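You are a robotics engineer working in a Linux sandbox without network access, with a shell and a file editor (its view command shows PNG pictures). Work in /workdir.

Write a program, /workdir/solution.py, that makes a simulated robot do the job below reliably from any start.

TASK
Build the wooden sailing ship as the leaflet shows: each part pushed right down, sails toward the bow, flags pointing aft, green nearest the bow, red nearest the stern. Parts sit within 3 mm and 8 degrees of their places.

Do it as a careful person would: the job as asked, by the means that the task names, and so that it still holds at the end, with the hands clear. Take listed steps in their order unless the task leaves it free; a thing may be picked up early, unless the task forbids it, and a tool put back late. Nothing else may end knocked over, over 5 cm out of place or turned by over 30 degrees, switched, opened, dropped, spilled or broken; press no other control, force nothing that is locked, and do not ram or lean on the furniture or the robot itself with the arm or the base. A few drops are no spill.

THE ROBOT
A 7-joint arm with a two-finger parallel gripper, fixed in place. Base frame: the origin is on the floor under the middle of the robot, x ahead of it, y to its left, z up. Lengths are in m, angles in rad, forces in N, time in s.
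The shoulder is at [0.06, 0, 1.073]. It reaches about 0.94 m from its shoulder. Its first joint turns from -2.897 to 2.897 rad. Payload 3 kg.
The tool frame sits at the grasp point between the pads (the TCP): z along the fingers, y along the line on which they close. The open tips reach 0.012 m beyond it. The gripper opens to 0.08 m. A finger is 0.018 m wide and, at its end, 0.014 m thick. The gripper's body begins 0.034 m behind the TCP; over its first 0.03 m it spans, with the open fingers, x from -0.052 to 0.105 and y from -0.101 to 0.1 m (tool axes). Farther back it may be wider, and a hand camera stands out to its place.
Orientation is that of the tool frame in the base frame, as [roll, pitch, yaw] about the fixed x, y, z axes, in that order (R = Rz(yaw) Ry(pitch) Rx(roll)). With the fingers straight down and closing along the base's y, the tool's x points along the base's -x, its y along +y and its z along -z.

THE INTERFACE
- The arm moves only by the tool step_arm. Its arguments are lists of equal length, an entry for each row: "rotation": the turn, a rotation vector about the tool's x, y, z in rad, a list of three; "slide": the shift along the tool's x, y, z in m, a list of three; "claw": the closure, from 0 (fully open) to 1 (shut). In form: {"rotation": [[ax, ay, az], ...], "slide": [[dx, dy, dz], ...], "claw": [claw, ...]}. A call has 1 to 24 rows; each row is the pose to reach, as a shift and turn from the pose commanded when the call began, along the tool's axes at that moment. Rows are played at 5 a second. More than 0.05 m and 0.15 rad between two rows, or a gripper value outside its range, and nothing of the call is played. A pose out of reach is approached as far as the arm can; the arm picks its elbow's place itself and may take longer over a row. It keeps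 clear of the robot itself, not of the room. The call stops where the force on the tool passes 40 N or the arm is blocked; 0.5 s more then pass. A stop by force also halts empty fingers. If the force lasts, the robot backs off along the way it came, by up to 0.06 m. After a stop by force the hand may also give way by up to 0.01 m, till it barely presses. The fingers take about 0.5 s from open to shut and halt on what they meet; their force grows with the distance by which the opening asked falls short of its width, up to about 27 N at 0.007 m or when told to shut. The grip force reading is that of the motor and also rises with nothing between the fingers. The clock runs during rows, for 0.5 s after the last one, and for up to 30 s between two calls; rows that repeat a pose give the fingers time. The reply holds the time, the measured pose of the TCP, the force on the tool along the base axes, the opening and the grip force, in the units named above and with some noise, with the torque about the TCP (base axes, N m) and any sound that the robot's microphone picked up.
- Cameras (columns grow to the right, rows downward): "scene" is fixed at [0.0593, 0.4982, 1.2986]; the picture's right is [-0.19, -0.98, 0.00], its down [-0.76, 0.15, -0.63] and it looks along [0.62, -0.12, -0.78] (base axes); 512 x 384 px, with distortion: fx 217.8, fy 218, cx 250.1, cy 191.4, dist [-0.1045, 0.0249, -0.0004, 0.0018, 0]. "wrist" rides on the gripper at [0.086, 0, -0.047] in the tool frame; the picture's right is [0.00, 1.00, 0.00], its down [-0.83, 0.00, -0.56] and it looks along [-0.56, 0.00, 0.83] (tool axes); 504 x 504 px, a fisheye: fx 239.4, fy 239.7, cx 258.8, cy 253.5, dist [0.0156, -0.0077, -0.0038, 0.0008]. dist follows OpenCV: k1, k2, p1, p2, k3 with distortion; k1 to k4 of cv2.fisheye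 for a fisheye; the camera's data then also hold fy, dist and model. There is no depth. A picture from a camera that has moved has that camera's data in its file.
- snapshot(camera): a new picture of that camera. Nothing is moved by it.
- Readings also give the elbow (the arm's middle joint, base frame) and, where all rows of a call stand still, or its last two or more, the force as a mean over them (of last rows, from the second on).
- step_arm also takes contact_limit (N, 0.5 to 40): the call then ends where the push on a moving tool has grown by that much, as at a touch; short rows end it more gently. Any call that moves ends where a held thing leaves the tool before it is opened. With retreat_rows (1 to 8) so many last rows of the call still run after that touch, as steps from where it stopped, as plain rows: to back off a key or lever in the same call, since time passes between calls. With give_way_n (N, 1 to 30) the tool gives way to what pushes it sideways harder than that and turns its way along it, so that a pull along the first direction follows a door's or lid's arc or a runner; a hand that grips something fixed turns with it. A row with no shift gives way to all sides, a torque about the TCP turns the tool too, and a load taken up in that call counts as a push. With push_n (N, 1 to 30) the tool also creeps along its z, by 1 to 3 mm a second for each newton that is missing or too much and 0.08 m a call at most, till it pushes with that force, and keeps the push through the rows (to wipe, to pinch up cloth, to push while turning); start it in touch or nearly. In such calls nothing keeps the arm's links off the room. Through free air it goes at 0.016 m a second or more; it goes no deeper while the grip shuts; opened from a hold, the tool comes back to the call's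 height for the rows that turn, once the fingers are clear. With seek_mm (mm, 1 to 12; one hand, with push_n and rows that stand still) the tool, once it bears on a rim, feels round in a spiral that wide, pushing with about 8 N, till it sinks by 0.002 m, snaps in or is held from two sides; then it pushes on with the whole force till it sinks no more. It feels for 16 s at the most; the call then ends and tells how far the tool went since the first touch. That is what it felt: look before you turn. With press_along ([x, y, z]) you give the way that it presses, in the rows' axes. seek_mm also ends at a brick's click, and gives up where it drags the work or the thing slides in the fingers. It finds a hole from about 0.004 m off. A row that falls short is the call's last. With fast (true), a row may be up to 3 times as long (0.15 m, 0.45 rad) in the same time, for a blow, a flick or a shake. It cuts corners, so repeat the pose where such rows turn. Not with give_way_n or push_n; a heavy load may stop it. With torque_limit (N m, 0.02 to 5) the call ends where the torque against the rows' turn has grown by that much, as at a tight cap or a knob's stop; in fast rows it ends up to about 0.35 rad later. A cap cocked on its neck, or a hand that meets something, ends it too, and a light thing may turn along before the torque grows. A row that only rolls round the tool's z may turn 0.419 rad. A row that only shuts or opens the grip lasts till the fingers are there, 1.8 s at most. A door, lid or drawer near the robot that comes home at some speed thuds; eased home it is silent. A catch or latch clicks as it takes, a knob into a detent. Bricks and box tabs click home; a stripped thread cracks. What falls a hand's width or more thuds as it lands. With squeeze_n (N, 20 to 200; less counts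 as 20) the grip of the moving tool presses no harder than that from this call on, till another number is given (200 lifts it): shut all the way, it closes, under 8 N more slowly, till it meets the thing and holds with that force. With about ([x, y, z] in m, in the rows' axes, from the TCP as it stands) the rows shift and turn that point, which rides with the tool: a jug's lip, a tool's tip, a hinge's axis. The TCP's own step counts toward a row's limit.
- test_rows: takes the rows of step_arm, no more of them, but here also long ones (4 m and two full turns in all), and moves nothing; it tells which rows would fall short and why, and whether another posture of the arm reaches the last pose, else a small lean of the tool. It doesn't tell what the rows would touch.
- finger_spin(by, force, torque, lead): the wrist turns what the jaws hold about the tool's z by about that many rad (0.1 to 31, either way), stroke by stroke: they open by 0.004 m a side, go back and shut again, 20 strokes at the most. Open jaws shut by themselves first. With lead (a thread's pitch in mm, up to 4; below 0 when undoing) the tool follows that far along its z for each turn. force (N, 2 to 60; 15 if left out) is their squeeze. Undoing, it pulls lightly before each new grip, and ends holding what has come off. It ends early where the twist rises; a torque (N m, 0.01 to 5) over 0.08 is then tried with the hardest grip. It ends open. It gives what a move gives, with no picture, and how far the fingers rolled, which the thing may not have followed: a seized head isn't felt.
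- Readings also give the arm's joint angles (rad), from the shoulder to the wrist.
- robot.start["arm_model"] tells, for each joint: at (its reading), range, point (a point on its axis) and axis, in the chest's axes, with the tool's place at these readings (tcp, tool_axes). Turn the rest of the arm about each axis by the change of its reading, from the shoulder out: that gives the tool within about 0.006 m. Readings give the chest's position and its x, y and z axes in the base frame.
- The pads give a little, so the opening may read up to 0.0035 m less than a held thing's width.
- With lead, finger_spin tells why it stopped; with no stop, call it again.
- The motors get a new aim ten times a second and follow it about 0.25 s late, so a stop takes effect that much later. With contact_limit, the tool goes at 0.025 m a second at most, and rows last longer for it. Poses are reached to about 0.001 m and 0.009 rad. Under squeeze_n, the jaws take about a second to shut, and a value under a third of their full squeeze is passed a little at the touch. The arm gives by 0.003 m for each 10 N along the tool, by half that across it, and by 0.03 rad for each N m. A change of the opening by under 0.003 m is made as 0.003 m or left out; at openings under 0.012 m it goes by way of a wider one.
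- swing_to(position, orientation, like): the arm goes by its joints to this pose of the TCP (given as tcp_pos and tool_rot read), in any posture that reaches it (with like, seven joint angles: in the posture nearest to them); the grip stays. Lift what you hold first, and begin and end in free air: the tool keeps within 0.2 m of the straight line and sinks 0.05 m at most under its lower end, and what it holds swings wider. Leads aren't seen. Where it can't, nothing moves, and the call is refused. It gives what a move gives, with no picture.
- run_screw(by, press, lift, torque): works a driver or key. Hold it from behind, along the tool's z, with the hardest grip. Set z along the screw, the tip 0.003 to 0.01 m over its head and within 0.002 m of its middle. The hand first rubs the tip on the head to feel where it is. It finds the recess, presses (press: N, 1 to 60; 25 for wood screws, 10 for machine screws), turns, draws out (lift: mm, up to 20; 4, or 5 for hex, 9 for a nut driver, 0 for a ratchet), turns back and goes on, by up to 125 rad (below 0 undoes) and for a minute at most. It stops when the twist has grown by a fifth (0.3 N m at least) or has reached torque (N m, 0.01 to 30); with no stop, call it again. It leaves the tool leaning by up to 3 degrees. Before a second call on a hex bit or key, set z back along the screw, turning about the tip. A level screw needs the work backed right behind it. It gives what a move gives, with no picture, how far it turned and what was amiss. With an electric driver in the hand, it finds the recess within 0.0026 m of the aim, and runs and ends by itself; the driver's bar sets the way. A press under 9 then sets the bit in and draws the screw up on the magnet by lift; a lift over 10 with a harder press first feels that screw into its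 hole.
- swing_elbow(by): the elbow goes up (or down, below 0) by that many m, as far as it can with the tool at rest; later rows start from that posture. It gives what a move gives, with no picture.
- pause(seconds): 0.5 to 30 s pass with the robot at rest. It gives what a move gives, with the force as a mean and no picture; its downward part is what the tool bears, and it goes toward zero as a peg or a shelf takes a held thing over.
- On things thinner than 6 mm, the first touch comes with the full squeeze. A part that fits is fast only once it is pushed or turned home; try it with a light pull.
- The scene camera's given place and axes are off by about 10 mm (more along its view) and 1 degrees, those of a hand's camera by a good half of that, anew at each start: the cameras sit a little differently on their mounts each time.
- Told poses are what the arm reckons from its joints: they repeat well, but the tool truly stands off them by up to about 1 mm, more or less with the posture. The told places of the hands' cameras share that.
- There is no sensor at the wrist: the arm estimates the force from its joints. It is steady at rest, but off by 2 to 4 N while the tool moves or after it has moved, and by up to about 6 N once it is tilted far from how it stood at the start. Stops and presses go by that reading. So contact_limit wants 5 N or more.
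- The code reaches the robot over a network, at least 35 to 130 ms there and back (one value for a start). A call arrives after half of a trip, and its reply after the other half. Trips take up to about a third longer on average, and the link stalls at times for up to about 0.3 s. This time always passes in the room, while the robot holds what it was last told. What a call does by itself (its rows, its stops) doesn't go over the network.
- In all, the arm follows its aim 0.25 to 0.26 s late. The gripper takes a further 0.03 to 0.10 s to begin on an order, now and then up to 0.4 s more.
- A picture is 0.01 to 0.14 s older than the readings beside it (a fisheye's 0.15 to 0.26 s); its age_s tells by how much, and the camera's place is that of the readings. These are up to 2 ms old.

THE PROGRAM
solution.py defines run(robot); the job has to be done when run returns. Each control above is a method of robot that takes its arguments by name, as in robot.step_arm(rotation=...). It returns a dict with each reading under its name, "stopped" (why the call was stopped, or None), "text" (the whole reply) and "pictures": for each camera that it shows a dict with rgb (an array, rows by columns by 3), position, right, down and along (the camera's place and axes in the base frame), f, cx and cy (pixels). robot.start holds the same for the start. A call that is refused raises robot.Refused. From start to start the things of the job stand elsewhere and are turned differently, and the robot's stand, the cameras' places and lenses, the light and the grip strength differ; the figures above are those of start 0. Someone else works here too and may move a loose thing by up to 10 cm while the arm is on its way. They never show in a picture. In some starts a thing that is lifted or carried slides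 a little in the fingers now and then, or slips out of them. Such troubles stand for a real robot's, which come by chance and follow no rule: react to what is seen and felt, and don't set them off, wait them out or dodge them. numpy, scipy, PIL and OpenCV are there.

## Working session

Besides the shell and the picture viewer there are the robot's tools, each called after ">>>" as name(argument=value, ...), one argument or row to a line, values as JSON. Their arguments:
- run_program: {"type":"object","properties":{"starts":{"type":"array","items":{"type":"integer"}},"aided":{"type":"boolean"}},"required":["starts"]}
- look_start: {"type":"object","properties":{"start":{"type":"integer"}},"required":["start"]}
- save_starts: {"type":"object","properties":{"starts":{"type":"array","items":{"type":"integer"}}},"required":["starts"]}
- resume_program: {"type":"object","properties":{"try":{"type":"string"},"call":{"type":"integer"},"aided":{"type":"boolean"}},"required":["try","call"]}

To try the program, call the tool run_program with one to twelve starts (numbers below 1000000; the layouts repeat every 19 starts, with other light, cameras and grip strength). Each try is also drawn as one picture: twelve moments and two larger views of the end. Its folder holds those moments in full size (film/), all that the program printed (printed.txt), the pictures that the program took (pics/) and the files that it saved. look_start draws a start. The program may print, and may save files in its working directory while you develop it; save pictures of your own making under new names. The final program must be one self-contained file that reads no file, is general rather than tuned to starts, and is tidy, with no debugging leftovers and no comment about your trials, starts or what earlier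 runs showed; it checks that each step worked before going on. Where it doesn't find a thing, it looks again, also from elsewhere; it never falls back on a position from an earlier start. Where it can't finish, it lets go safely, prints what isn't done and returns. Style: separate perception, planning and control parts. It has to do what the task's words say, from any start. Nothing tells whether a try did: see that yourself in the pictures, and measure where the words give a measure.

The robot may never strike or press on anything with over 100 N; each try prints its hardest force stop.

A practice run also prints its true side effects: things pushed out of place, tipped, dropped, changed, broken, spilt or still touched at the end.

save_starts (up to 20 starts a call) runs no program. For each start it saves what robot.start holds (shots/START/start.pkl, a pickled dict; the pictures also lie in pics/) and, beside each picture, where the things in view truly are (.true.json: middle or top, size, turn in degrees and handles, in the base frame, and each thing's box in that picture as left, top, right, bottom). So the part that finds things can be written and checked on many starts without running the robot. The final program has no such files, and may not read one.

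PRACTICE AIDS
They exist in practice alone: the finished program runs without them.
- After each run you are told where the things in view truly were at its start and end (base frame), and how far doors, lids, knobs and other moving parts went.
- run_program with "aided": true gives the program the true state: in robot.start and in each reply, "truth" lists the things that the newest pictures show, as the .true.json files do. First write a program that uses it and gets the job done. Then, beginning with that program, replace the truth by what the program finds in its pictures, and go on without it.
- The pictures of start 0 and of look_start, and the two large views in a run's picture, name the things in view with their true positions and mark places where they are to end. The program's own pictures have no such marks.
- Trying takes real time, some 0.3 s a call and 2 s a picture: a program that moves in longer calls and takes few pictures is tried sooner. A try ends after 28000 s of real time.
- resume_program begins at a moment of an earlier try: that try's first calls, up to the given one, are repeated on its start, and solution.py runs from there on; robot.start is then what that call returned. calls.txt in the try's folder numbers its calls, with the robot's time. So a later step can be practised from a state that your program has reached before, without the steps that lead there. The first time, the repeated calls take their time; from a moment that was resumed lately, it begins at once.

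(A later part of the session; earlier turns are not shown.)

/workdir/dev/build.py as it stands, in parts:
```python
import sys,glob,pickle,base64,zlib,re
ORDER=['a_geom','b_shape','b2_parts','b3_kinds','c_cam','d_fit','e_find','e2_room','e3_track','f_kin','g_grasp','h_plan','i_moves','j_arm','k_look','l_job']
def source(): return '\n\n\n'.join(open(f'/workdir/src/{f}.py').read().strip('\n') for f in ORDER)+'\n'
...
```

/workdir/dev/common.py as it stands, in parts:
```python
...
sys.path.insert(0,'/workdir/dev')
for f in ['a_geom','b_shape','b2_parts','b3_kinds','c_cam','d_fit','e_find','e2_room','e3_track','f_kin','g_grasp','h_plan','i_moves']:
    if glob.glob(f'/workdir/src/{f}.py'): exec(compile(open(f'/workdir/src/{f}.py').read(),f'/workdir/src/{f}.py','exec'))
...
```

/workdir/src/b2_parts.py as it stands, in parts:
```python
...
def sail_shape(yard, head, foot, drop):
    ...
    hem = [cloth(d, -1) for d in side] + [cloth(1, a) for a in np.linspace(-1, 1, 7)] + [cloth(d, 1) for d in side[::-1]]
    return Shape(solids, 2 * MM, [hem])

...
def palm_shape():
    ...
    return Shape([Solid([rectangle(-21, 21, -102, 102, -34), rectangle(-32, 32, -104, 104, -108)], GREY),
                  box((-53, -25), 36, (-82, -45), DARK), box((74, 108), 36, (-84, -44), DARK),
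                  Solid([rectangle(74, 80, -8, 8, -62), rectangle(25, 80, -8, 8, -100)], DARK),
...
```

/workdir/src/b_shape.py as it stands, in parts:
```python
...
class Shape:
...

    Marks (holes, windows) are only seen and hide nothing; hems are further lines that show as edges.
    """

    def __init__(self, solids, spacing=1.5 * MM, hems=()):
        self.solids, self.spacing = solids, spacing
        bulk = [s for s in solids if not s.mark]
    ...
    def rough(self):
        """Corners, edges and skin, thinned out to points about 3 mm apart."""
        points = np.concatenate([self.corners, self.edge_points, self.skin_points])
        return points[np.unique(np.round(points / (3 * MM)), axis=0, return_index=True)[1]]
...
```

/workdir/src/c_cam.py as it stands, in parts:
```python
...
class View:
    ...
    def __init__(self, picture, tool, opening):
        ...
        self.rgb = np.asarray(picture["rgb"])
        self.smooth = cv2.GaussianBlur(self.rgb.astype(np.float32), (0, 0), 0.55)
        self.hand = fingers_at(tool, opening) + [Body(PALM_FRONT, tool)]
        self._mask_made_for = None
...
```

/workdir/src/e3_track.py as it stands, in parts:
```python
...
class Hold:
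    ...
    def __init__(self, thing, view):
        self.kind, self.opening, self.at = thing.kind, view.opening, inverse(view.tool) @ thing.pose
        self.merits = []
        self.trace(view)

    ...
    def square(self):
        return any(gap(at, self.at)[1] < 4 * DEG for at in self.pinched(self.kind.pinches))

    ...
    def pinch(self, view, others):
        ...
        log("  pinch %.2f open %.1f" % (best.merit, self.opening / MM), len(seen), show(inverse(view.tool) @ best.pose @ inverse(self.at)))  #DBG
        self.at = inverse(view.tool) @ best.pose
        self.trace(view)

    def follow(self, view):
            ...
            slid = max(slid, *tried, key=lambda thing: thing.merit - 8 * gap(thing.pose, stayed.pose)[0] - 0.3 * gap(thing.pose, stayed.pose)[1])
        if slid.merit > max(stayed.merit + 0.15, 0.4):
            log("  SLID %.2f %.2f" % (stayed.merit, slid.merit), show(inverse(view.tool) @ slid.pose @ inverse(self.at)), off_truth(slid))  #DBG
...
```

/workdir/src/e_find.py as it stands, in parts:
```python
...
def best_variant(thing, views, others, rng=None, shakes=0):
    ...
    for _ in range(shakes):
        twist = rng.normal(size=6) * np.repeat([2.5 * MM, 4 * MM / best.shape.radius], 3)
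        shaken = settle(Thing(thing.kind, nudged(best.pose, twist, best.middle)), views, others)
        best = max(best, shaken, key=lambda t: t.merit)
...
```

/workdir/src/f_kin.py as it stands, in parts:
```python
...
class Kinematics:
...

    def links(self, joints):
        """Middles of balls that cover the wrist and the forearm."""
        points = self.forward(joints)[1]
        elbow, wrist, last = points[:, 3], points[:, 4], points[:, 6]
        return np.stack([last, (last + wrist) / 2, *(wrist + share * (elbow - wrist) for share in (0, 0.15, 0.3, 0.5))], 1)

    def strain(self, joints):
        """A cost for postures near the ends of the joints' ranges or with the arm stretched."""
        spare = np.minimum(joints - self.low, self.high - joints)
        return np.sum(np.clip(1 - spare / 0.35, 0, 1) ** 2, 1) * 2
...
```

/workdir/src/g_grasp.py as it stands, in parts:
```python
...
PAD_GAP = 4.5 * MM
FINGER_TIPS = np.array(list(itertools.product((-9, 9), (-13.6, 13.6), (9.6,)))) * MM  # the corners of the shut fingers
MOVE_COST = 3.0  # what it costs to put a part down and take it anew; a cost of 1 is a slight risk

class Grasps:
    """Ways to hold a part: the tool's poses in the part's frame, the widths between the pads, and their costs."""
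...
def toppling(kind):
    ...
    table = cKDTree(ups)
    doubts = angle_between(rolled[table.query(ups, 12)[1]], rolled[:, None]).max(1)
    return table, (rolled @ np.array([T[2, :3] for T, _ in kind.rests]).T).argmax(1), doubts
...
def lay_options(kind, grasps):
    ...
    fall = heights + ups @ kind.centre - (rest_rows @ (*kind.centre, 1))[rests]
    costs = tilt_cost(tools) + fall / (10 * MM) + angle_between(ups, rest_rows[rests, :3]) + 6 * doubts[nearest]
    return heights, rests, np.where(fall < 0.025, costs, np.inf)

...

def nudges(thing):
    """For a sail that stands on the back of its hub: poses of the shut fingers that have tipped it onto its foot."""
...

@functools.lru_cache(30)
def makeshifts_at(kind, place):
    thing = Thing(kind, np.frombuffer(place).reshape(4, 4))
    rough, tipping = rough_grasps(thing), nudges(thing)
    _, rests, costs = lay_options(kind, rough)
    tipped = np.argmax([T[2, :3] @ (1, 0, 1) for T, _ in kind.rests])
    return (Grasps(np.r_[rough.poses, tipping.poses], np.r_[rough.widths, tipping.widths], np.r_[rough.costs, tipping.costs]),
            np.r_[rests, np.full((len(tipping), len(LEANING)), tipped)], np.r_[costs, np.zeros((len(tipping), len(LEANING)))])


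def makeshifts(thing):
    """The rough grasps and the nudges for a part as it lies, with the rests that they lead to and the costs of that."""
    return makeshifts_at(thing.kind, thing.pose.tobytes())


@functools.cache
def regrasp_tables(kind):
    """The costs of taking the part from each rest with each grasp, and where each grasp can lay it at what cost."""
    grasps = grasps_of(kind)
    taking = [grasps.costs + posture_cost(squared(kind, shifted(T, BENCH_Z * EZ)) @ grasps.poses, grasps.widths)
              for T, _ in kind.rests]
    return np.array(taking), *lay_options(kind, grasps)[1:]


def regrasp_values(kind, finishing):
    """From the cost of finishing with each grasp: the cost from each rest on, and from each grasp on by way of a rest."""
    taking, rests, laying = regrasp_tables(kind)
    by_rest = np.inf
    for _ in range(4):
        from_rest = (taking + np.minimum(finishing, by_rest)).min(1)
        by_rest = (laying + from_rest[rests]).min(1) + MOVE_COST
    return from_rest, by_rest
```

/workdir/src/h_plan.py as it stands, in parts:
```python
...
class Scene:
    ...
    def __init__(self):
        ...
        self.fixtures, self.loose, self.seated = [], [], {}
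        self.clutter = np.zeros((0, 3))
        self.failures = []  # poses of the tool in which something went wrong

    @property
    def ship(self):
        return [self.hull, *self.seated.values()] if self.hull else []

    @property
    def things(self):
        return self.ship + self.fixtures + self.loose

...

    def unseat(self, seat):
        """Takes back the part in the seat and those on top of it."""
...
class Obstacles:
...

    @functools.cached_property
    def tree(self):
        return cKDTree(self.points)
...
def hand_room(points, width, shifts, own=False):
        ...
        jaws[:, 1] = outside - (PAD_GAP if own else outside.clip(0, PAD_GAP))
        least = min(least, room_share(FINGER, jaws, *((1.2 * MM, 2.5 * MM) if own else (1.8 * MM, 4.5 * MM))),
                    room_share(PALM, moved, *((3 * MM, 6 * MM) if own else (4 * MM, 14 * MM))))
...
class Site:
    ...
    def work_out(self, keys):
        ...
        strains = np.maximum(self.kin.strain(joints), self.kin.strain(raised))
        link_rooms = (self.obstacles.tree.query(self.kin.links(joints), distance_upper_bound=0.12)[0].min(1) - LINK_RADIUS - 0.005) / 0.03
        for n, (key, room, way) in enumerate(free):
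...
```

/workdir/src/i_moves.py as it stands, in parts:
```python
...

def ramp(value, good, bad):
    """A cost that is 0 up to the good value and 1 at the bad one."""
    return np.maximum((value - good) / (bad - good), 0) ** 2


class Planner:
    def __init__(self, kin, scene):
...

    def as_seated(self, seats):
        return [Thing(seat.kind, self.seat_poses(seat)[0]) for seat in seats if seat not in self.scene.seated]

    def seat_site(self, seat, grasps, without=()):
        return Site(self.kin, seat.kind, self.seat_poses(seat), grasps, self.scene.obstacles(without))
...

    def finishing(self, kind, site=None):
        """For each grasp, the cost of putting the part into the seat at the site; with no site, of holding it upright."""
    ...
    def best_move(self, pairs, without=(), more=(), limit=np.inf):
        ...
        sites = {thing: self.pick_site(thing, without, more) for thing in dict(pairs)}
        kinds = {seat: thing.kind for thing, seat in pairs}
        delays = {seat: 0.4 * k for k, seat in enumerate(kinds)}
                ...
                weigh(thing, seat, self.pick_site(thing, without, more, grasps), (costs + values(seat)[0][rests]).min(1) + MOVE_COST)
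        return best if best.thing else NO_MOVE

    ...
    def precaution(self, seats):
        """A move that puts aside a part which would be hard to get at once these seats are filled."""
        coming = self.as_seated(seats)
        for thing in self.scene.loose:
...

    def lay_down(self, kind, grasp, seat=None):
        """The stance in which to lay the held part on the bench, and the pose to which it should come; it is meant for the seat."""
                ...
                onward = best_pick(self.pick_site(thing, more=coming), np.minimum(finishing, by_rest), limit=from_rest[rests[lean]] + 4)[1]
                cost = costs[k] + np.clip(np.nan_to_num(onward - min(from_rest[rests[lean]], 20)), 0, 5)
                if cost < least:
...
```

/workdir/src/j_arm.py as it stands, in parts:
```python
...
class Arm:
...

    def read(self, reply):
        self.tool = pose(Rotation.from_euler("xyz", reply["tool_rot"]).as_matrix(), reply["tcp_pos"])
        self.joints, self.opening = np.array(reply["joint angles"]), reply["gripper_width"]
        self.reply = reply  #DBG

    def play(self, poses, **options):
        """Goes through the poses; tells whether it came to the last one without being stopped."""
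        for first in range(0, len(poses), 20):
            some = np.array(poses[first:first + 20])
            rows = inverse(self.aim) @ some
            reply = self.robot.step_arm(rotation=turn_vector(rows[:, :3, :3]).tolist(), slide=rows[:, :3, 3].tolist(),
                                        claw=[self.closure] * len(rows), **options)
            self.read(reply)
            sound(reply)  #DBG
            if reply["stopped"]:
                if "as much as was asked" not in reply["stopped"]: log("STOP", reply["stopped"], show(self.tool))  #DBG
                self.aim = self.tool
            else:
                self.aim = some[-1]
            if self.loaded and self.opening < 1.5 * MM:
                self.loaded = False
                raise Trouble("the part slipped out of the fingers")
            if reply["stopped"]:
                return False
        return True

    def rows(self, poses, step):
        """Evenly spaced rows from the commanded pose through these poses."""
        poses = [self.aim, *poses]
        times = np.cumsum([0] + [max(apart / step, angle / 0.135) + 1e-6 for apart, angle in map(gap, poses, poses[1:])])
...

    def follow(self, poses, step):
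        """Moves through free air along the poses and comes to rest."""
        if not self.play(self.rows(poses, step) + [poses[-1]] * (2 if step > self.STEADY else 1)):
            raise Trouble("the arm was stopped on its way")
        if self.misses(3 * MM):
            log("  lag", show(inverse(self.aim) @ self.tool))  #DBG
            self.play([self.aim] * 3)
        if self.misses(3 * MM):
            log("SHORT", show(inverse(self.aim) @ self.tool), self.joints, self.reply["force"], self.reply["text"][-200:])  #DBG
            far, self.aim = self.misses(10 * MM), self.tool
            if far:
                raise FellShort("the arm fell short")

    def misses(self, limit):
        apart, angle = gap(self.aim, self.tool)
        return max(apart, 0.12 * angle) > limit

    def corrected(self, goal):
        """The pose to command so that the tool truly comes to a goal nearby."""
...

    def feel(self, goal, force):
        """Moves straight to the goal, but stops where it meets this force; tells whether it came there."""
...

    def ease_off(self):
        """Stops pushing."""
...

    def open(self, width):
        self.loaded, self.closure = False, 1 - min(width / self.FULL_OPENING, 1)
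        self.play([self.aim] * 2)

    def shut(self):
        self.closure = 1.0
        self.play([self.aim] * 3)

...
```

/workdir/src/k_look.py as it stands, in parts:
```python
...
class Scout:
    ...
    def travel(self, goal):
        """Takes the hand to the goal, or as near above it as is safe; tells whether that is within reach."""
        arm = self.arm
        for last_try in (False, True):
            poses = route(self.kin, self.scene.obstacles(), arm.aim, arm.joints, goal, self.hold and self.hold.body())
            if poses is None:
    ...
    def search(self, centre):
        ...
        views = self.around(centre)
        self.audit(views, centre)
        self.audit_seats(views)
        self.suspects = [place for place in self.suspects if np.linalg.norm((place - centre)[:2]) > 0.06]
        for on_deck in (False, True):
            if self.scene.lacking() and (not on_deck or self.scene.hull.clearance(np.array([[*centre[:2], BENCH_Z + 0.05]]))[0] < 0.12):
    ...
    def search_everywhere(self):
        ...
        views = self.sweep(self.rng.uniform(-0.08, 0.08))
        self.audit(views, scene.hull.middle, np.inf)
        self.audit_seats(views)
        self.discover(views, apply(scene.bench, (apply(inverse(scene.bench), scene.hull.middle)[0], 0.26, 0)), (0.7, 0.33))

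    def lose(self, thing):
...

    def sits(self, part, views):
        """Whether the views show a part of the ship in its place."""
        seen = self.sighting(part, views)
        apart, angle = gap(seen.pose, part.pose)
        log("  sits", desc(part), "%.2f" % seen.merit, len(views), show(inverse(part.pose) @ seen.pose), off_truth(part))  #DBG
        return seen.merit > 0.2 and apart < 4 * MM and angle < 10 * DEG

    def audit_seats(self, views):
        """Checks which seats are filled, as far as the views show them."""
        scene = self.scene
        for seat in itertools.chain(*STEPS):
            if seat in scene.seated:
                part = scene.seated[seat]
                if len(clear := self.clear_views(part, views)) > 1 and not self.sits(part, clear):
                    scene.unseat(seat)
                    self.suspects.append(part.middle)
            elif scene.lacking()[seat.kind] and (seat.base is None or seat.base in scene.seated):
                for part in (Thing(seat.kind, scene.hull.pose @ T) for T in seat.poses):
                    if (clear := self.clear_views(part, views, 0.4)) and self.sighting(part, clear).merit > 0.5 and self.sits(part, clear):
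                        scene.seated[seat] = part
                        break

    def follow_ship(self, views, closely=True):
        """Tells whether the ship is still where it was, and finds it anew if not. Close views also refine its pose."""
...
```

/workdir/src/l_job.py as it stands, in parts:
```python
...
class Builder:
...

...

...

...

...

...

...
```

```bash
cd /workdir; cat dev/ed.py; cat dev/t_plan.py; cat dev/both.sh; cat src/e2_room.py | sed -n 1,128p
```

```text
def sub(f,a,b,n=1):
    p=f'/workdir/src/{f}.py' if '/' not in f else f
    s=open(p).read(); assert s.count(a)>=1,('missing',f,a[:80]); assert n!=1 or s.count(a)==1,('many',f,a[:80],s.count(a)); open(p,'w').write(s.replace(a,b))
def between(f,a,b,new):
    "replace from the start of a up to (not including) b; b None = end of file"
    p=f'/workdir/src/{f}.py' if '/' not in f else f
    s=open(p).read(); assert s.count(a)==1,('start',f,a,s.count(a)); i=s.index(a); j=len(s) if b is None else s.index(b,i+1); open(p,'w').write(s[:i]+new+s[j:])
import sys; sys.path.insert(0,'/workdir/dev')
from data import *
def scene_of(k):
    m,h,b,l=pickle.load(open('/workdir/dev/room.pkl','rb'))[k]
    sc=Scene(); sc.bench=b; sc.hull=Thing(HULL,h); F=found(k)
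    sc.clutter=pickle.load(open(f'/workdir/tmp/clutter_{k}.pkl','rb')); sc.add([Thing(LEAFLET,l)]+F)
    for f in sc.loose:
        if f.pose[2,2]>0.99 and abs(f.lowest-.74)<.004: f.pose=upright(f.pose)
    r,s=RUN[k]; st=pickle.load(open(f'/workdir/runs/{r:03d}_start{s}/views.pkl','rb'))['start']
    return sc,Planner(Kinematics(st),sc)
def desc(f):
    a,r=np.degrees(np.arctan2(-f.pose[2,0],f.pose[2,2])),np.degrees(np.arcsin(np.clip(f.pose[2,1],-1,1)))
    return f.kind.name+('' if abs(a)+abs(r)<8 else ' a%d r%d'%(a,r))
def simulate(k):
    sc,P=scene_of(k); t=time.time(); out=[]; n=0
    for step in STEPS:
        for it in range(14):
            seats=[s for s in step if s not in sc.seated]
            if not seats: break
            t1=time.time(); m=P.precaution(seats); tag='pre'
            if not m.thing: m=P.next_move([(f,s) for s in seats for f in sc.loose if f.kind is s.kind]); tag='aside'
            if not m.thing: out.append('FAIL '+seats[0].name+str([desc(f) for f in sc.loose if f.kind is seats[0].kind])); sc.loose=[f for f in sc.loose if f.kind is not seats[0].kind]; break
            f=m.thing; d=desc(f); n+=1
            if m.direct:
                sc.remove(f); sc.seated[m.seat]=Thing(f.kind,P.seat_poses(m.seat)[0])
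                if m.cost>3.5: out.append('%s direct %.1f'%(d,m.cost))
            elif m.stance.width==0:
                f.pose=come_to_rest(f.kind,f.pose,max((T for T,_ in f.kind.rests),key=lambda T:T[2,:3]@(1,0,1))); out.append('nudge %s %.1f'%(d,m.cost))
            else:
                sc.remove(f); st,at=P.lay_down(f.kind,m.stance.grasp,m.seat)
                if st is None: out.append('NOLAY '+d); continue
                f.pose=at; sc.add([f]); out.append('%s %s w%.0f->%s %.1f t%.0f'%('regrasp' if m.seat else tag,d,m.stance.width*1e3,desc(f)[len(f.kind.name):],m.cost,time.time()-t1))
        for s in step: sc.seated.setdefault(s,Thing(s.kind,P.seat_poses(s)[0]))
    print(k,'t%.0f'%(time.time()-t),n,'; '.join(out),flush=True)
if __name__=='__main__':
  for k in eval(sys.argv[1]): simulate(k)
#!/bin/bash
export OMP_NUM_THREADS=1 OPENBLAS_NUM_THREADS=1 MALLOC_TRIM_THRESHOLD_=1000000000 MALLOC_MMAP_THRESHOLD_=1000000000
s=$1; shift
python $s "range(0,19,2)" "$@" > /workdir/tmp/o1 2>&1 & python $s "range(1,19,2)" "$@" > /workdir/tmp/o2 2>&1; wait; cat /workdir/tmp/o1 /workdir/tmp/o2


# =============================================================================
# Perception: the bench, the hull, the leaflet and the clutter
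# =============================================================================

def climb(score, starts, spread, rng, rounds=10):
    """The best row of parameters that a random search finds near the best of the starts, and its score."""
    def scores(rows):
        return np.concatenate([score(rows[k:k + 200]) for k in range(0, len(rows), 200)])

    rows = np.array(starts, float)
    for shrink in np.geomspace(1, 0.1, rounds):
        best = rows[np.argsort(-scores(rows))[:8]]
        rows = np.r_[best, np.repeat(best, 24, 0) + rng.normal(size=(24 * len(best), len(spread))) * spread * shrink]
    values = scores(rows)
    return rows[values.argmax()], values.max()


def standing_poses(rows):
    """Poses on the bench, from rows of x, y and heading."""
    poses = np.tile(np.eye(4), (len(rows), 1, 1))
    poses[:, :3, :3] = turn(np.outer(rows[:, 2], EZ))
    poses[:, :2, 3], poses[:, 2, 3] = rows[:, :2], BENCH_Z
    return poses


def spread_over(poses, points):
    """The points at each of the poses."""
    return (points @ poses[:, :3, :3].transpose(0, 2, 1) + poses[:, None, :3, 3]).astype(np.float32)


def find_bench(views, rng):
    """A frame on the bench's front edge, with x along the edge and y across the bench."""
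    strip = np.array([(x, y, 0) for y in (-0.016, -0.004, 0.004, 0.016) for x in np.linspace(-0.45, 0.45, 30)])

    def frames(rows):
        return standing_poses(np.c_[rows[:, 1] * np.cos(rows[:, 0]), rows[:, 1] * np.sin(rows[:, 0]), rows[:, 0] - np.pi / 2])

    def score(rows):
        points = spread_over(frames(rows), strip)
        paleness = sum(view.materials[..., BENCH][view.index(points)] * view.mask[view.index(points)] / 255 for view in views)
        return paleness[:, 60:].mean(1) - paleness[:, :60].mean(1)

    starts = itertools.product(np.arange(-90, 135, 2) * DEG, np.arange(0.2, 0.7, 0.015))
    return frames(climb(score, list(starts), (DEG, 0.005), rng)[0][None])[0]


def deck_score(views, rows):
    """How plainly the views show the deck, for rows of the hull's x, y and heading and of a shift of the camera."""
    rail = np.array(mirrored(RAIL, DECK)) * MM
    rail = np.linspace(rail, np.roll(rail, -1, 0), 2, endpoint=False).reshape(-1, 3)
    outward = unit(rail * (0.1, 1, 0))
    inside = np.r_[rail - 0.006 * outward, rail - 0.02 * outward]
    points = spread_over(standing_poses(rows), np.r_[inside, rail + 0.006 * outward, rail + 0.02 * outward])
    total = seen = 0
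    for view in views:
        at = view.index(points - (rows[:, None, 3:] @ view.camera[:3, :3].T).astype(np.float32))
        total = total + view.materials[..., PINE][at] * view.mask[at] / 255
        seen = seen + view.mask[at]
    pine = total / (seen + 0.3)
    return pine[:, :len(inside)].mean(1) - pine[:, len(inside):].mean(1)


def find_hull(views, bench, rng, near=None):
    """The hull's rough pose, anywhere on the bench or near an earlier pose; or None."""
    if near is None:
        places, angles = apply(bench, np.mgrid[-0.45:0.45:0.03, 0.08:0.55:0.02, 0:1].reshape(3, -1).T), np.arange(0, 360, 15) * DEG
    else:
        places, angles = apply(near, np.mgrid[-0.13:0.14:0.02, -0.13:0.14:0.01, 0:1].reshape(3, -1).T), np.arange(-48, 49, 6) * DEG + heading(near[:3, 0])
    starts = [(x, y, angle, 0, 0, 0) for x, y, _ in places for angle in angles]
    row, score = climb(lambda rows: deck_score(views, rows), starts, (0.02, 0.02, 0.1, 0, 0, 0), rng)
    return Thing(HULL, standing_poses(row[None])[0]) if score > (0.3 if near is None else 0.1) else None


def calibrate_on(hull, views, rng):
    """Brings hull and camera roughly into agreement by the deck's colour, then finely by the edges."""
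    x, y, angle = *hull.pose[:2, 3], heading(hull.pose[:3, 0])
    row, _ = max((climb(lambda rows: deck_score(views, rows), [(x, y, angle + flip, 0, 0, 0)],
                        (0.012, 0.012, 0.04, 0.005, 0.005, 0.008), rng, 14) for flip in (0, np.pi)), key=lambda r: r[1])
    hull.pose, View.mount_error = standing_poses(row[None])[0], View.mount_error @ pose(None, row[3:])
    return calibrate(hull, views)


def find_leaflet(views, bench, hull, rng):
    """The leaflet, as the leaning plane behind the hull on which the views agree about the print; or None."""
    along, across, _ = apply(inverse(bench), hull.pose[:3, 3])
    views = sorted(views, key=lambda view: np.linalg.norm(view.eye - apply(bench, (along, across + 0.2, 0.08))))[:12]
    clear = [view.mask & ~view.covered_by([hull]) for view in views]
    prints = [cv2.GaussianBlur(np.log(v.smooth[..., 2] + 6), (0, 0), 1.5) for v in views]
    prints = [np.clip(image - cv2.blur(image, (21, 21)), -0.15, 0.15) * seen for image, seen in zip(prints, clear)]
    slope = np.array([0, np.cos(61.5 * DEG), np.sin(61.5 * DEG)])

    def frames(rows):
        return standing_poses(np.c_[apply(bench, np.c_[np.full(len(rows), along), rows])[:, :2], rows[:, 1] + heading(bench[:3, 0])])

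    def agreement(rows, columns, heights):
        points = spread_over(frames(rows), (columns[:, None, None] * EX + heights[:, None] * slope).reshape(-1, 3))
        places = [view.index(points) for view in views]
        ink = np.array([image[at] for image, at in zip(prints, places)])
        count = sum(seen[at].astype(np.float32) for seen, at in zip(clear, places))
        shared = (ink.sum(0) ** 2 - np.sum(ink ** 2, 0)) / (count * (count - 1) + 2)
        return shared.reshape(len(rows), len(columns), -1).mean(2) / 0.15 ** 2

    starts = itertools.product(across + np.arange(0.06, 0.35, 0.006), np.arange(-15, 16, 3) * DEG)
    columns, heights = np.linspace(-0.15, 0.15, 36), np.linspace(0.02, 0.17, 16)
    row, score = climb(lambda rows: agreement(rows, columns, heights).mean(1), list(starts), (0.003, DEG), rng, 4)
    if score < 0.05:
        return None
    columns = np.arange(-0.45, 0.45, 0.003)
    printed = ndimage.uniform_filter1d(agreement(row[None], columns, np.linspace(0.01, 0.19, 60))[0], 5)
    printed = np.clip(printed / score - 0.3, -0.1, 0.3)
    middle = columns[np.convolve(printed, np.sqrt(np.hanning(142)).clip(0, 0.5), "same").argmax()]
    return Thing(LEAFLET, frames(row[None])[0] @ pose(None, middle * EX))


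def find_clutter(volume, things):
    """Points on whatever else stands on the bench. Gaps in it count as filled, as pale things hardly show."""
    accounted = np.zeros(volume.counts[:2], np.uint8)
    for thing in things:
        cv2.fillConvexPoly(accounted, cv2.convexHull(apply(volume.unframe @ thing.pose, thing.shape.outmost)[:, 1::-1].astype(np.int32)), 1)
    filled = ndimage.binary_dilation(volume.evidence[BENCH] > 100, np.ones((1, 1, 3), bool))
    heights = np.logical_and.accumulate(filled[..., 1:], 2).sum(2) * ~ndimage.binary_dilation(accounted, iterations=5)
    heights = ndimage.grey_opening(heights * (heights > 4), (3, 3))
    heights = np.maximum(heights, ndimage.grey_closing(heights, (31, 31)) * (accounted == 0))
    heights = ndimage.maximum_filter(heights + 2 * (heights > 0), 2)[::2, ::2, None] // 2
    layers = np.arange(1, heights.max() + 1)
    return apply(volume.frame, 2 * (np.argwhere((layers <= heights) & (layers >= ndimage.minimum_filter(heights, 3))) + EZ))
```

```bash
cd /workdir; cp -r src tmp/src_015; cat > /tmp/e.py <<'E'
import sys; sys.path.insert(0,'/workdir/dev')
from ed import *
# --- shapes
sub('b_shape','''    Marks (holes, windows) are only seen and hide nothing; hems are further lines that show as edges.
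    """

    def __init__(self, solids, spacing=1.5 * MM, hems=()):
        self.solids, self.spacing = solids, spacing''','''    Marks (holes, windows) are only seen and hide nothing; hems are further lines that show as edges;
    guards are further points to keep clear of.
    """

    def __init__(self, solids, spacing=1.5 * MM, hems=(), guards=()):
        self.solids, self.spacing, self.guards = solids, spacing, np.reshape(guards, (-1, 3)) * MM''')
sub('b_shape','np.concatenate([self.corners, self.edge_points, self.skin_points])','np.concatenate([self.guards, self.corners, self.edge_points, self.skin_points])')
sub('b2_parts','''    return Shape(solids, 2 * MM, [hem])''','''    flat = [(13.5, y, z) for y in np.linspace(-foot, foot, 31) for z in np.linspace(-drop, 0, 11)]
    return Shape(solids, 2 * MM, [hem], flat)''')
sub('b2_parts','box((-53, -25), 36, (-82, -45), DARK), box((74, 108), 36, (-84, -44), DARK),','box((-53, -25), 36, (-82, -42), DARK), box((72, 106), 40, (-84, -36), DARK),')
# --- links
between('f_kin','    def links(self, joints):','    def strain','''    def links(self, joints):
        """Middles of balls that cover the wrist and the forearm, which bulges out along the sixth joint's axis."""
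        _, points, axes = self.forward(joints)
        elbow, wrist, last = points[:, 3], points[:, 4], points[:, 6]
        forearm = [wrist + share * (elbow - wrist) + bulge * axes[:, 5]
                   for share, bulge in ((0, 0), (0, 0.065), (0.17, 0.055), (0.34, 0.045), (0.52, 0.015), (0.7, 0), (0.9, 0))]
        return np.stack([last, (last + wrist) / 2, *forearm], 1)

''')
sub('h_plan','''    @functools.cached_property
    def heights(self):''','''    def link_room(self, links):
        """The share of room that the arm keeps, for each row of balls on its links."""
        return (self.tree.query(links, distance_upper_bound=0.12)[0].min(1) - LINK_RADIUS - 0.008) / 0.035

    @functools.cached_property
    def heights(self):''')
sub('h_plan','link_rooms = (self.obstacles.tree.query(self.kin.links(joints), distance_upper_bound=0.12)[0].min(1) - LINK_RADIUS - 0.005) / 0.03','link_rooms = self.obstacles.link_room(self.kin.links(joints))')
sub('h_plan','(1.2 * MM, 2.5 * MM) if own','(1.4 * MM, 3 * MM) if own')
sub('h_plan','''        self.clutter = np.zeros((0, 3))
''','''        self.ever_filled = set()  # seats
        self.clutter = np.zeros((0, 3))
''')
sub('h_plan','''    def unseat(self, seat):''','''    def fill(self, seat, part):
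        self.seated[seat] = part
        self.ever_filled.add(seat)

    def as_seated(self, seats):
        """The parts as they would sit in those of the seats that are empty."""
        return [Thing(seat.kind, self.hull.pose @ seat.poses[0]) for seat in seats if seat not in self.seated]

    def unseat(self, seat):''')
between('i_moves','    def as_seated(self','    def seat_site','')
sub('i_moves','self.as_seated(','self.scene.as_seated(',2)
# --- tipping
sub('g_grasp','FINGER_TIPS = np.array(list(itertools.product((-9, 9), (-13.6, 13.6), (9.6,)))) * MM','FINGER_TIPS = np.array(list(itertools.product((-9, 9), (-13.6, 13.6), (10.5,)))) * MM')
sub('g_grasp','table.query(ups, 12)[1]','table.query(ups, 24)[1]')
sub('g_grasp','''    costs = tilt_cost(tools) + fall / (10 * MM) + angle_between(ups, rest_rows[rests, :3]) + 6 * doubts[nearest]
''','''    shaky = ramp(np.array([margin for _, margin in kind.rests]), 10 * DEG, 5 * DEG)
    costs = tilt_cost(tools) + fall / (10 * MM) + angle_between(ups, rest_rows[rests, :3]) + 6 * doubts[nearest] + shaky[rests]
''')
between('i_moves','def ramp(','class Planner','')
sub('g_grasp','''class Grasps:''','''def ramp(value, good, bad):
    """A cost that is 0 up to the good value and 1 at the bad one."""
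    return np.maximum((value - good) / (bad - good), 0) ** 2


class Grasps:''')
between('g_grasp','def nudges(thing):','@functools.cache\ndef regrasp_tables','''@functools.lru_cache(30)
def makeshifts_at(kind, place):
    grasps = rough_grasps(Thing(kind, np.frombuffer(place).reshape(4, 4)))
    return grasps, *lay_options(kind, grasps)[1:]


def makeshifts(thing):
    """The rough grasps for a part as it lies, with the rests that they lead to and the costs of that."""
    return makeshifts_at(thing.kind, thing.pose.tobytes())


def upturned(kind, at):
    """Whether it is a sail that lies on its head or stands on the back of its hub."""
    return kind in SAILS and at[2, 0] > -0.3 and at[2, 2] < 0.35 and abs(at[2, 1]) < 0.62


def on_its_foot(kind):
    """The number of the rest in which a sail leans on the foot of its cloth."""
    return np.argmax([T[2, :3] @ (1, 0, 1) for T, _ in kind.rests])


def rolling(sail):
    """The poses through which an upturned sail goes as it rolls backward over its hub, until it leans on its foot."""
    axis, last = unit(sail.pose[:3, 1] * (1, 1, 0)), sail.kind.rests[on_its_foot(sail.kind)][0]
    poses = [sail.pose]
    while poses[-1][2, 2] < last[2, 2] * np.hypot(*poses[-1][2, :3:2]) - 0.1:
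        corners = apply(poses[-1], sail.shape.solids[0].corners)
        pivot = corners[(corners @ (EZ - 0.05 * np.cross(axis, EZ))).argmin()]
        poses.append(nudged(poses[-1], np.r_[0, 0, 0, 8 * DEG * axis], pivot))
    return poses


def tipping_path(sail, side):
    """Poses in which the shut fingers push the sail's cloth through that roll; side tells which way the tool faces."""
    poses, axis = rolling(sail), unit(sail.pose[:3, 1] * (1, 1, 0))
    R = np.array([np.cross(EZ, side * axis), side * axis, -EZ]).T
    tips, spot, path = FINGER_TIPS @ R.T, (CLOTH_X + 1.5 * MM, 0, sail.shape.corners[:, 2].min() + 8 * MM), []
    for at in poses:
        normal, first = at[:3, 0], tips[(tips @ (at[:3, 0] - 0.2 * at[:3, 2])).argmin()]
        reach = first - axis * (first @ axis)
        path.append(pose(R, apply(at, spot) - reach - normal * ((tips - reach) @ normal).min()))
    return [shifted(path[0], 0.012 * sail.pose[:3, 0]), *path]


''')
sub('g_grasp','''        from_rest = (taking + np.minimum(finishing, by_rest)).min(1)
''','''        from_rest = (taking + np.minimum(finishing, by_rest)).min(1)
        from_rest = np.minimum(from_rest, np.where(tippable, MOVE_COST + from_rest[on_its_foot(kind)], np.inf))
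''')
sub('g_grasp','''    by_rest = np.inf
''','''    by_rest, tippable = np.inf, [upturned(kind, T) for T, _ in kind.rests]
''')
sub('i_moves','''    def finishing(self, kind''','''    def tipping(self, thing, without=(), more=()):
        """The stance from which to tip an upturned sail onto its foot, or None; its width is zero."""
        if not upturned(thing.kind, thing.pose):
            return None
        obstacles = self.scene.obstacles([thing, *without], more)
        points, stances = np.r_[obstacles.near(thing.middle, 0.14), np.zeros((1, 3))], []
        if all(Body(thing.shape, at).clearance(points).min() > 4 * MM for at in rolling(thing)[::-2]):
            for tools in (np.array(tipping_path(thing, side))[np.linspace(0, -1, 4, dtype=int)] for side in (1, -1)):
                site = Site(self.kin, thing.kind, [thing.pose], Grasps(inverse(thing.pose) @ tools, [0] * 4, [0] * 4), obstacles)
                if np.isfinite(cost := site.costs(range(4)).max()):
                    stances.append(site.stance(0))
                    stances[-1].cost = cost
        return min(stances, key=lambda stance: stance.cost, default=None)

    def finishing(self, kind''')
sub('i_moves','''            for tools in (np.array(tipping_path(thing, side))[np.linspace(0, -1, 4, dtype=int)] for side in (1, -1)):
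''','''            for path in (tipping_path(thing, side) for side in (1, -1)):
                tools = np.array(path)[np.linspace(0, len(path) - 1, 4, dtype=int)]
''')
between('i_moves','''        kinds = {seat: thing.kind''','''        return best if best.thing''','''        delays = {seat: 0.4 * k for k, seat in enumerate(dict.fromkeys(seat for _, seat in pairs))}
        targets = {seat: seat and self.seat_site(seat, grasps_of(seat.kind), sites) for seat in delays}
        values = functools.cache(lambda kind, seat: regrasp_values(kind, self.finishing(kind, targets[seat])))
        for thing, seat in pairs:
            if seat:
                weigh(thing, seat, sites[thing], 0.0, targets[seat])
        for thing, seat in pairs:
            if best.cost > MOVE_COST + 1 + delays[seat]:
                weigh(thing, seat, sites[thing], values(thing.kind, seat)[1])
                if stance := self.tipping(thing, without, more):
                    cost = stance.cost + values(thing.kind, seat)[0][on_its_foot(thing.kind)] + delays[seat] + MOVE_COST * (1 if seat else 2)
                    best = min(best, Move(cost, thing, stance, seat, False), key=lambda move: move.cost)
        for thing, seat in pairs:
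            if best.cost > MOVE_COST + 3 + delays[seat]:
                grasps, rests, costs = makeshifts(thing)
                onward = (costs + values(thing.kind, seat)[0][rests]).min(1) + MOVE_COST
                weigh(thing, seat, self.pick_site(thing, without, more, grasps), onward)
''')
sub('i_moves','''                cost = costs[k] + np.clip(''','''                if stance := self.tipping(thing, more=coming):
                    onward = min(onward, stance.cost + MOVE_COST + from_rest[on_its_foot(kind)])
                cost = costs[k] + np.clip(''')
sub('/workdir/dev/t_plan.py',"max((T for T,_ in f.kind.rests),key=lambda T:T[2,:3]@(1,0,1)))","f.kind.rests[on_its_foot(f.kind)][0])")
sub('/workdir/dev/t_plan.py',"come_to_rest(f.kind,f.pose,f.kind.rests[on","come_to_rest(f.kind,rolling(f)[-1],f.kind.rests[on")
E
python /tmp/e.py; cat > /tmp/t.py <<'E'
import sys; sys.path.insert(0,'/workdir/dev')
from common import *
for kind in SAILS:
  for a in (180,-90):
    T=max((T for T,_ in kind.rests),key=lambda T:T[2,:3]@(-np.sin(a*DEG),0,np.cos(a*DEG))); s=Thing(kind,T)
    P=rolling(s); print(kind.name,a,[int(np.degrees(np.arctan2(-p[2,0],p[2,2]))) for p in P],[round(Body(kind.shape,p).lowest*1e3,1) for p in P[::3]])
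    d=np.cross(unit(T[:3,1]*(1,1,0)),EZ)
    print('  ',[(round(t[:3,3]@d*1e3),round(t[2,3]*1e3)) for t in tipping_path(s,1)],np.linalg.det(tipping_path(s,1)[0]))
E
OMP_NUM_THREADS=1 timeout 100 python /tmp/t.py
```

```text
large sail 180 [180, -171, -163, -155, -147, -139, -131, -123, -115, -107, -99, -91, -84, -76, -68, -60, -52] [np.float64(-0.0), np.float64(-0.0), np.float64(-0.0), np.float64(-0.0), np.float64(0.4), np.float64(0.4)]
   [(-31, 52), (-19, 52), (-13, 56), (-6, 60), (1, 62), (8, 63), (16, 64), (23, 63), (30, 61), (37, 58), (43, 55), (67, 53), (72, 45), (77, 41), (81, 36), (84, 31), (86, 25), (88, 19)] 0.9999999999979987
large sail -90 [-89, -81, -73, -65, -57, -49] [np.float64(0.0), np.float64(-0.0)]
   [(42, 55), (42, 43), (46, 39), (49, 34), (52, 29), (55, 23), (56, 17)] 0.9999999999979998
small sail 180 [180, -171, -163, -155, -147, -139, -131, -124, -116, -108, -100, -92, -84, -76, -68, -60, -52, -44] [np.float64(-0.0), np.float64(-0.0), np.float64(-0.0), np.float64(-0.0), np.float64(0.4), np.float64(0.4)]
   [(-32, 43), (-20, 43), (-16, 47), (-10, 51), (-4, 54), (2, 56), (8, 57), (15, 57), (21, 56), (27, 54), (33, 52), (56, 52), (62, 45), (66, 41), (70, 38), (74, 34), (77, 29), (79, 24), (80, 19)] 0.999999999998
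small sail -90 [-89, -81, -73, -65, -57, -49] [np.float64(0.0), np.float64(-0.0)]
   [(34, 55), (34, 43), (39, 40), (42, 36), (46, 32), (48, 27), (50, 22)] 0.9999999999979998
```

```bash
cd /workdir; cat > /tmp/e.py <<'E'
import sys; sys.path.insert(0,'/workdir/dev')
from ed import *
sub('c_cam','''        self.smooth = cv2.GaussianBlur(self.rgb.astype(np.float32), (0, 0), 0.55)
''','')
sub('c_cam','''    @functools.cached_property
    def materials(self):''','''    @property
    @functools.lru_cache(8)
    def smooth(self):
        return cv2.GaussianBlur(self.rgb.astype(np.float32), (0, 0), 0.55)

    @functools.cached_property
    def materials(self):''')
# --- shakes scaled by the shape's spread about each of its axes
sub('e_find','''        twist = rng.normal(size=6) * np.repeat([2.5 * MM, 4 * MM / best.shape.radius], 3)
''','''        levers = np.sqrt(np.sum(best.shape.size ** 2) - best.shape.size ** 2) / 2
        twist = np.r_[rng.normal(0, 2.5 * MM, 3), best.pose[:3, :3] @ rng.normal(0, np.minimum(4 * MM / levers, 0.3))]
''')
# --- hold
sub('e3_track','''        self.merits = []
''','''        self.merits, self.sure = [], False
''')
sub('e3_track','''        return any(gap(at, self.at)[1] < 4 * DEG for at in self.pinched(self.kind.pinches))''','''        """Whether the part is known to lie flat between the pads."""
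        return self.sure and any(gap(at, self.at)[1] < 4 * DEG for at in self.pinched(self.kind.pinches))''')
sub('e3_track','''        self.at = inverse(view.tool) @ best.pose
''','''        self.at, self.sure = inverse(view.tool) @ best.pose, best.merit > 0.45
''')
sub('e3_track','if slid.merit > max(stayed.merit + 0.15, 0.4):','if slid.merit > max(1.3 * stayed.merit, 0.3) + 0.1:')
# --- arm
between('j_arm','    def read(self, reply):','    def rows(self','''    def read(self, reply):
        self.tool = pose(Rotation.from_euler("xyz", reply["tool_rot"]).as_matrix(), reply["tcp_pos"])
        self.joints, self.opening = np.array(reply["joint angles"]), reply["gripper_width"]
        self.force = np.linalg.norm(reply["force"])
        self.reply = reply  #DBG

    def play(self, poses, **options):
        """Goes through the poses; tells whether it came to the last one without being stopped."""
        for first in range(0, len(poses), 20):
            some = np.array(poses[first:first + 20])
            rows = inverse(self.aim) @ some
            reply = self.robot.step_arm(rotation=turn_vector(rows[:, :3, :3]).tolist(), slide=rows[:, :3, 3].tolist(),
                                        claw=[self.closure] * len(rows), **options)
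            self.read(reply)
            sound(reply)  #DBG
            if reply["stopped"] and "as much as was asked" not in reply["stopped"]: log("STOP", reply["stopped"], show(self.tool))  #DBG
            self.aim = self.tool if reply["stopped"] else some[-1]
            if self.loaded and self.empty:
                self.loaded = False
                raise Trouble("the part slipped out of the fingers")
            if reply["stopped"]:
                return False
        return True

    @property
    def empty(self):
        return self.opening < 0.4 * MM

''')
between('j_arm','    def follow(self, poses, step):','    def misses','''    def follow(self, poses, step):
        """Moves through free air along the poses and comes to rest."""
        if not self.play(self.rows(poses, step) + [poses[-1]] * (2 if step > self.STEADY else 1)):
            raise Trouble("the arm was stopped on its way")
        if self.misses(3 * MM) and self.force > 10:
            log("BLOCKED", show(inverse(self.aim) @ self.tool), self.joints, self.reply["force"])  #DBG
            self.play(self.rows([shifted(self.tool, 0.02 * EZ)], self.GENTLE))
            raise Trouble("the hand met something")
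        if self.misses(6 * MM):
            log("  lag", show(inverse(self.aim) @ self.tool))  #DBG
            self.play([self.aim] * 3)
        if self.misses(3 * MM):
            if self.misses(5 * MM): log("SHORT", show(inverse(self.aim) @ self.tool), self.joints, self.reply["force"])  #DBG
            far, self.aim = self.misses(10 * MM), self.tool
            if far:
                raise FellShort("the arm fell short")

''')
between('j_arm','    def feel(self, goal, force):','    def ease_off','''    def feel(self, poses, force, step=SLOW):
        """Moves slowly through the poses, but stops where it meets this force; tells whether it came to the last."""
        return self.play(self.rows([self.corrected(at) for at in poses], step), contact_limit=force)

    def creep(self, goal):
        """Moves in among things, where it should touch nothing."""
        if not self.feel([goal], 9, self.STEADY) and gap(self.tool, goal)[0] > 2 * MM:
            log("TOUCH", show(inverse(goal) @ self.tool), self.joints, self.reply["force"])  #DBG
            self.move(shifted(self.tool, 0.01 * EZ), self.GENTLE)
            raise Trouble("something is in the way")

''')
# --- scout
sub('k_look','''            poses = route(self.kin, self.scene.obstacles(), arm.aim''','''            poses = route(self.kin, obstacles, arm.aim''')
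sub('k_look','''        arm = self.arm
        for last_try in (False, True):''','''        arm, obstacles = self.arm, self.scene.obstacles(more=self.scene.as_seated(self.scene.ever_filled))
        for last_try in (False, True):''')
between('k_look','    def sits(self, part, views):','    def follow_ship','''    def sits(self, part, views):
        """Whether the views agree with a part of the ship being in its place."""
        seen = self.sighting(part, views)
        apart, angle = gap(seen.pose, part.pose)
        log("  sits", desc(part), "%.2f" % seen.merit, len(views), show(inverse(part.pose) @ seen.pose), off_truth(part))  #DBG
        return seen.merit > 0.13 and (seen.merit < 0.5 or apart < 7 * MM and angle < 12 * DEG)

    def audit_seats(self, views):
        """Checks which seats are filled, as far as the views show them. What bears a part that sits must sit too."""
        scene, bearing, seats = self.scene, set(), list(itertools.chain(*STEPS))
        for seat in filter(scene.seated.get, seats[::-1]):
            part = scene.seated[seat]
            clear = [] if seat in bearing else self.clear_views(part, views)
            if seat in bearing or len(clear) > 1 and self.sits(part, clear):
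                bearing.add(seat.base)
            elif len(clear) > 1:
                log("UNSEAT", seat.name)  #DBG
                scene.unseat(seat)
                self.suspects.append(part.middle)
        for seat in seats:
            if seat not in scene.seated and scene.lacking()[seat.kind] and (seat.base is None or seat.base in scene.seated):
                for part in (Thing(seat.kind, scene.hull.pose @ T) for T in seat.poses):
                    least = 0.35 if seat in scene.ever_filled else 0.55
                    if (clear := self.clear_views(part, views, 0.4)) and self.sighting(part, clear).merit > least and self.sits(part, clear):
                        scene.fill(seat, part)
                        break

''')
sub('k_look','''        self.audit(views, centre)
        self.audit_seats(views)
''','''        self.audit(views, centre)
        if np.linalg.norm((self.scene.hull.middle - centre)[:2]) < 0.3 and self.follow_ship(views):
            self.audit_seats(views)
''')
sub('k_look','''        self.audit(views, scene.hull.middle, np.inf)
        self.audit_seats(views)
''','''        self.audit(views, scene.hull.middle, np.inf)
        self.follow_ship(nearest_views(views, scene.hull.middle, 4))
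        self.audit_seats(views)
''')
# --- job
sub('l_job','''        stance, views = self.approach(move)
        if stance is None:
            return
        if stance.width == 0:
            return self.nudge(move.thing, stance)
        self.take(move.thing, stance, views)
        hold = self.scout.hold
''','''        with self.attempt(move.stance):
            stance, views = self.approach(move)
            if stance is None:
                return
            if stance.width == 0:
                return self.tip(move.thing, stance)
            self.take(move.thing, stance, views)
        hold = self.scout.hold
''')
sub('l_job','''            if self.insert(move.seat, stance):
                return
        self.lay_down(move.seat)
''','''            with self.attempt(stance):
                if self.insert(move.seat, stance):
                    return
        self.lay_down(move.seat)

    @contextlib.contextmanager
    def attempt(self, stance):
        """Notes the stance if things go wrong in it, so that another is chosen next time."""
        try:
            yield
        except Trouble:
            self.scene.failures.append(stance.tool)
            raise
''')
sub('l_job','np.arccos(-move.stance.tool[2, 2]) / DEG','np.arccos(min(1, -move.stance.tool[2, 2])) / DEG')
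sub('l_job','''        if not views:
            self.scene.failures.append(move.stance.tool)
            return None, views
''','''        if not views:
            raise Trouble("the part is out of reach")
''')
between('l_job','    def close_in(self, stance, opening):','    def withdraw','''    def come_down(self, stance, goal):
        """Brings the hand over a pose near the stance, and down to it."""
        arm, kin = self.arm, self.scout.kin
        if not self.scout.travel(goal):
            raise Trouble("the place is out of reach")
        if self.scene.obstacles().link_room(kin.links(kin.solve([stance.tool], arm.joints, steps=8)[0]))[0] < -0.1:
            raise Trouble("the arm would touch something")
        if not arm.loaded:
            arm.set_opening(stance.width and stance.width + 2 * PAD_GAP)
        arm.creep(goal)

''')
sub('l_job','''        self.close_in(stance, stance.width + 2 * PAD_GAP)
''','''        self.come_down(stance, shifted(stance.tool, self.way_out(stance)))
''')
sub('l_job','''    def withdraw(self, stance):
        arm = self.arm
        arm.move(shifted(arm.tool, stance.way if stance.way.any() else self.ABOVE * EZ), arm.GENTLE)
''','''    def way_out(self, stance):
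        return stance.way if stance.way.any() else self.ABOVE * EZ

    def withdraw(self, stance):
        self.arm.move(shifted(self.arm.tool, self.way_out(stance)), self.arm.GENTLE)
''')
sub('l_job','arm.feel(goal, 8) or','arm.feel([goal], 8) or')
sub('l_job','''        if not arrived or arm.opening < 2 * MM:
            scene.failures.append(stance.tool)
''','''        if not arrived or arm.empty:
            log("  miss", arrived, arm.opening, show(inverse(goal) @ arm.tool), arm.joints)  #DBG
''')
between('l_job','    def nudge(self, thing, stance):','    def lay_down','''    def tip(self, sail, stance):
        """Rolls an upturned sail onto its foot with the shut fingers."""
        path = min((tipping_path(sail, side) for side in (1, -1)), key=lambda path: gap(path[0], stance.tool)[1])
        self.come_down(stance, path[0])
        self.arm.feel(path[1:], 7)
        log("  tipped", show(inverse(path[-1]) @ self.arm.tool), self.arm.reply["force"])  #DBG
        self.scene.failures.append(stance.tool)
        self.withdraw(stance)
        sail.pose = come_to_rest(sail.kind, rolling(sail)[-1], sail.kind.rests[on_its_foot(sail.kind)][0])
        self.confirm(sail)

    def confirm(self, thing):
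        """Looks whether a part has come to rest where it should."""
        scout = self.scout
        views = scout.both_sides(shifted(self.arm.tool, self.ABOVE * EZ))
        seen = refitted(thing, views, self.scene.things, scout.rng)
        log("  laid", desc(seen), "%.2f" % seen.merit, show(inverse(thing.pose) @ seen.pose), off_truth(seen))  #DBG
        if seen.merit < 0.5:
            scout.lose(thing)
        else:
            thing.pose = squared(thing.kind, seen.pose)

''')
between('l_job','        self.close_in(Stance(stance.grasp','    def as_planned','''        with self.attempt(stance):
            self.come_down(stance, shifted(stance.tool, 0.015 * EZ))
        arm.feel([shifted(stance.tool, -0.5 * MM * EZ)], 5)
        self.let_go(stance)
        thing = Thing(hold.kind, rest)
        scene.add([thing])
        self.uncovered.append(thing)
        self.confirm(thing)

''')
between('l_job','        if max(scout.hold.merits[-3:]) < 0.35 or not','def run(robot)','''        if max(scout.hold.merits[-3:]) < 0.35:
            raise Trouble("it is not clear how the part is held")
        self.come_down(stance, shifted(goal, (seat.depth + 0.009) * EZ))
        sideways = unit(stance.tool[:3, 1] * (1, 1, 0))
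        for miss in self.MISSES:
            view = scout.look()
            if not self.as_planned(stance):
                return False
            goal = self.seat_goal(seat, place, views + [view])
            if self.press(shifted(goal, miss[0] * np.cross(sideways, EZ) + miss[1] * sideways), seat.depth):
                break
            arm.move(shifted(goal, (seat.depth + 0.012) * EZ), arm.GENTLE)
        else:
            raise Trouble("the part does not go in")
        part = Thing(seat.kind, scene.hull.pose @ place)
        scene.fill(seat, part)
        self.hunts = 0
        self.let_go(stance)
        views = scout.both_sides(shifted(arm.tool, self.ABOVE * EZ))
        log("  SEATED", seat.name)  #DBG
        if views and scout.follow_ship(views) and not scout.sits(part, views):
            scout.suspects.append(part.middle)
        return True

    def press(self, goal, depth):
        """Lowers the part, and once it has entered pushes it right down; tells whether it went there."""
        arm, aim = self.arm, self.arm.corrected(goal)
        for height, gain in ((6.5, 0.8), (4.5, 0.5), (2.5, 0.33)):
            arm.follow([shifted(aim, (depth + height * MM) * EZ)], arm.STEADY)
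            aim = between(aim, arm.corrected(goal), gain)
            DEV["hover"] = DEV.get("hover", []) + [((arm.tool @ self.scout.hold.at - goal @ self.scout.hold.at)[:2, 3] / MM).round(1)]  #DBG
        for force in (6, 14):
            arm.play(arm.rows([shifted(aim, -(2 + force / 2) * MM * EZ)], arm.SLOW), contact_limit=force)
            aim, short = arm.corrected(goal), arm.tool[2, 3] - goal[2, 3]
            log("  press", force, "short %.1f" % (short / MM), *DEV.pop("hover", []), ((arm.tool @ self.scout.hold.at - goal @ self.scout.hold.at)[:2, 3] / MM).round(1), arm.reply["force"])  #DBG
            if short < -(1 + force / 2) * MM:
                raise Trouble("the part has passed its seat")
            if short > depth - 3 * MM:
                break
        arm.ease_off()
        return short < 3 * MM


''')
sub('j_arm','''    def open(self, width):
        self.loaded, self.closure = False, 1 - min(width / self.FULL_OPENING, 1)
''','''    def set_opening(self, width):
        """The fingers go to this width with the next move."""
        self.closure = 1 - min(width / self.FULL_OPENING, 1)

    def open(self, width):
        self.loaded = False
        self.set_opening(width)
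''')
sub('j_arm','''        self.closure = 1.0
''','''        self.set_opening(0)
''')
sub('l_job','self.arm.closure = 0.0','self.arm.set_opening(self.arm.FULL_OPENING)')
E
python /tmp/e.py; python dev/build.py
```

```text
2773 lines
```

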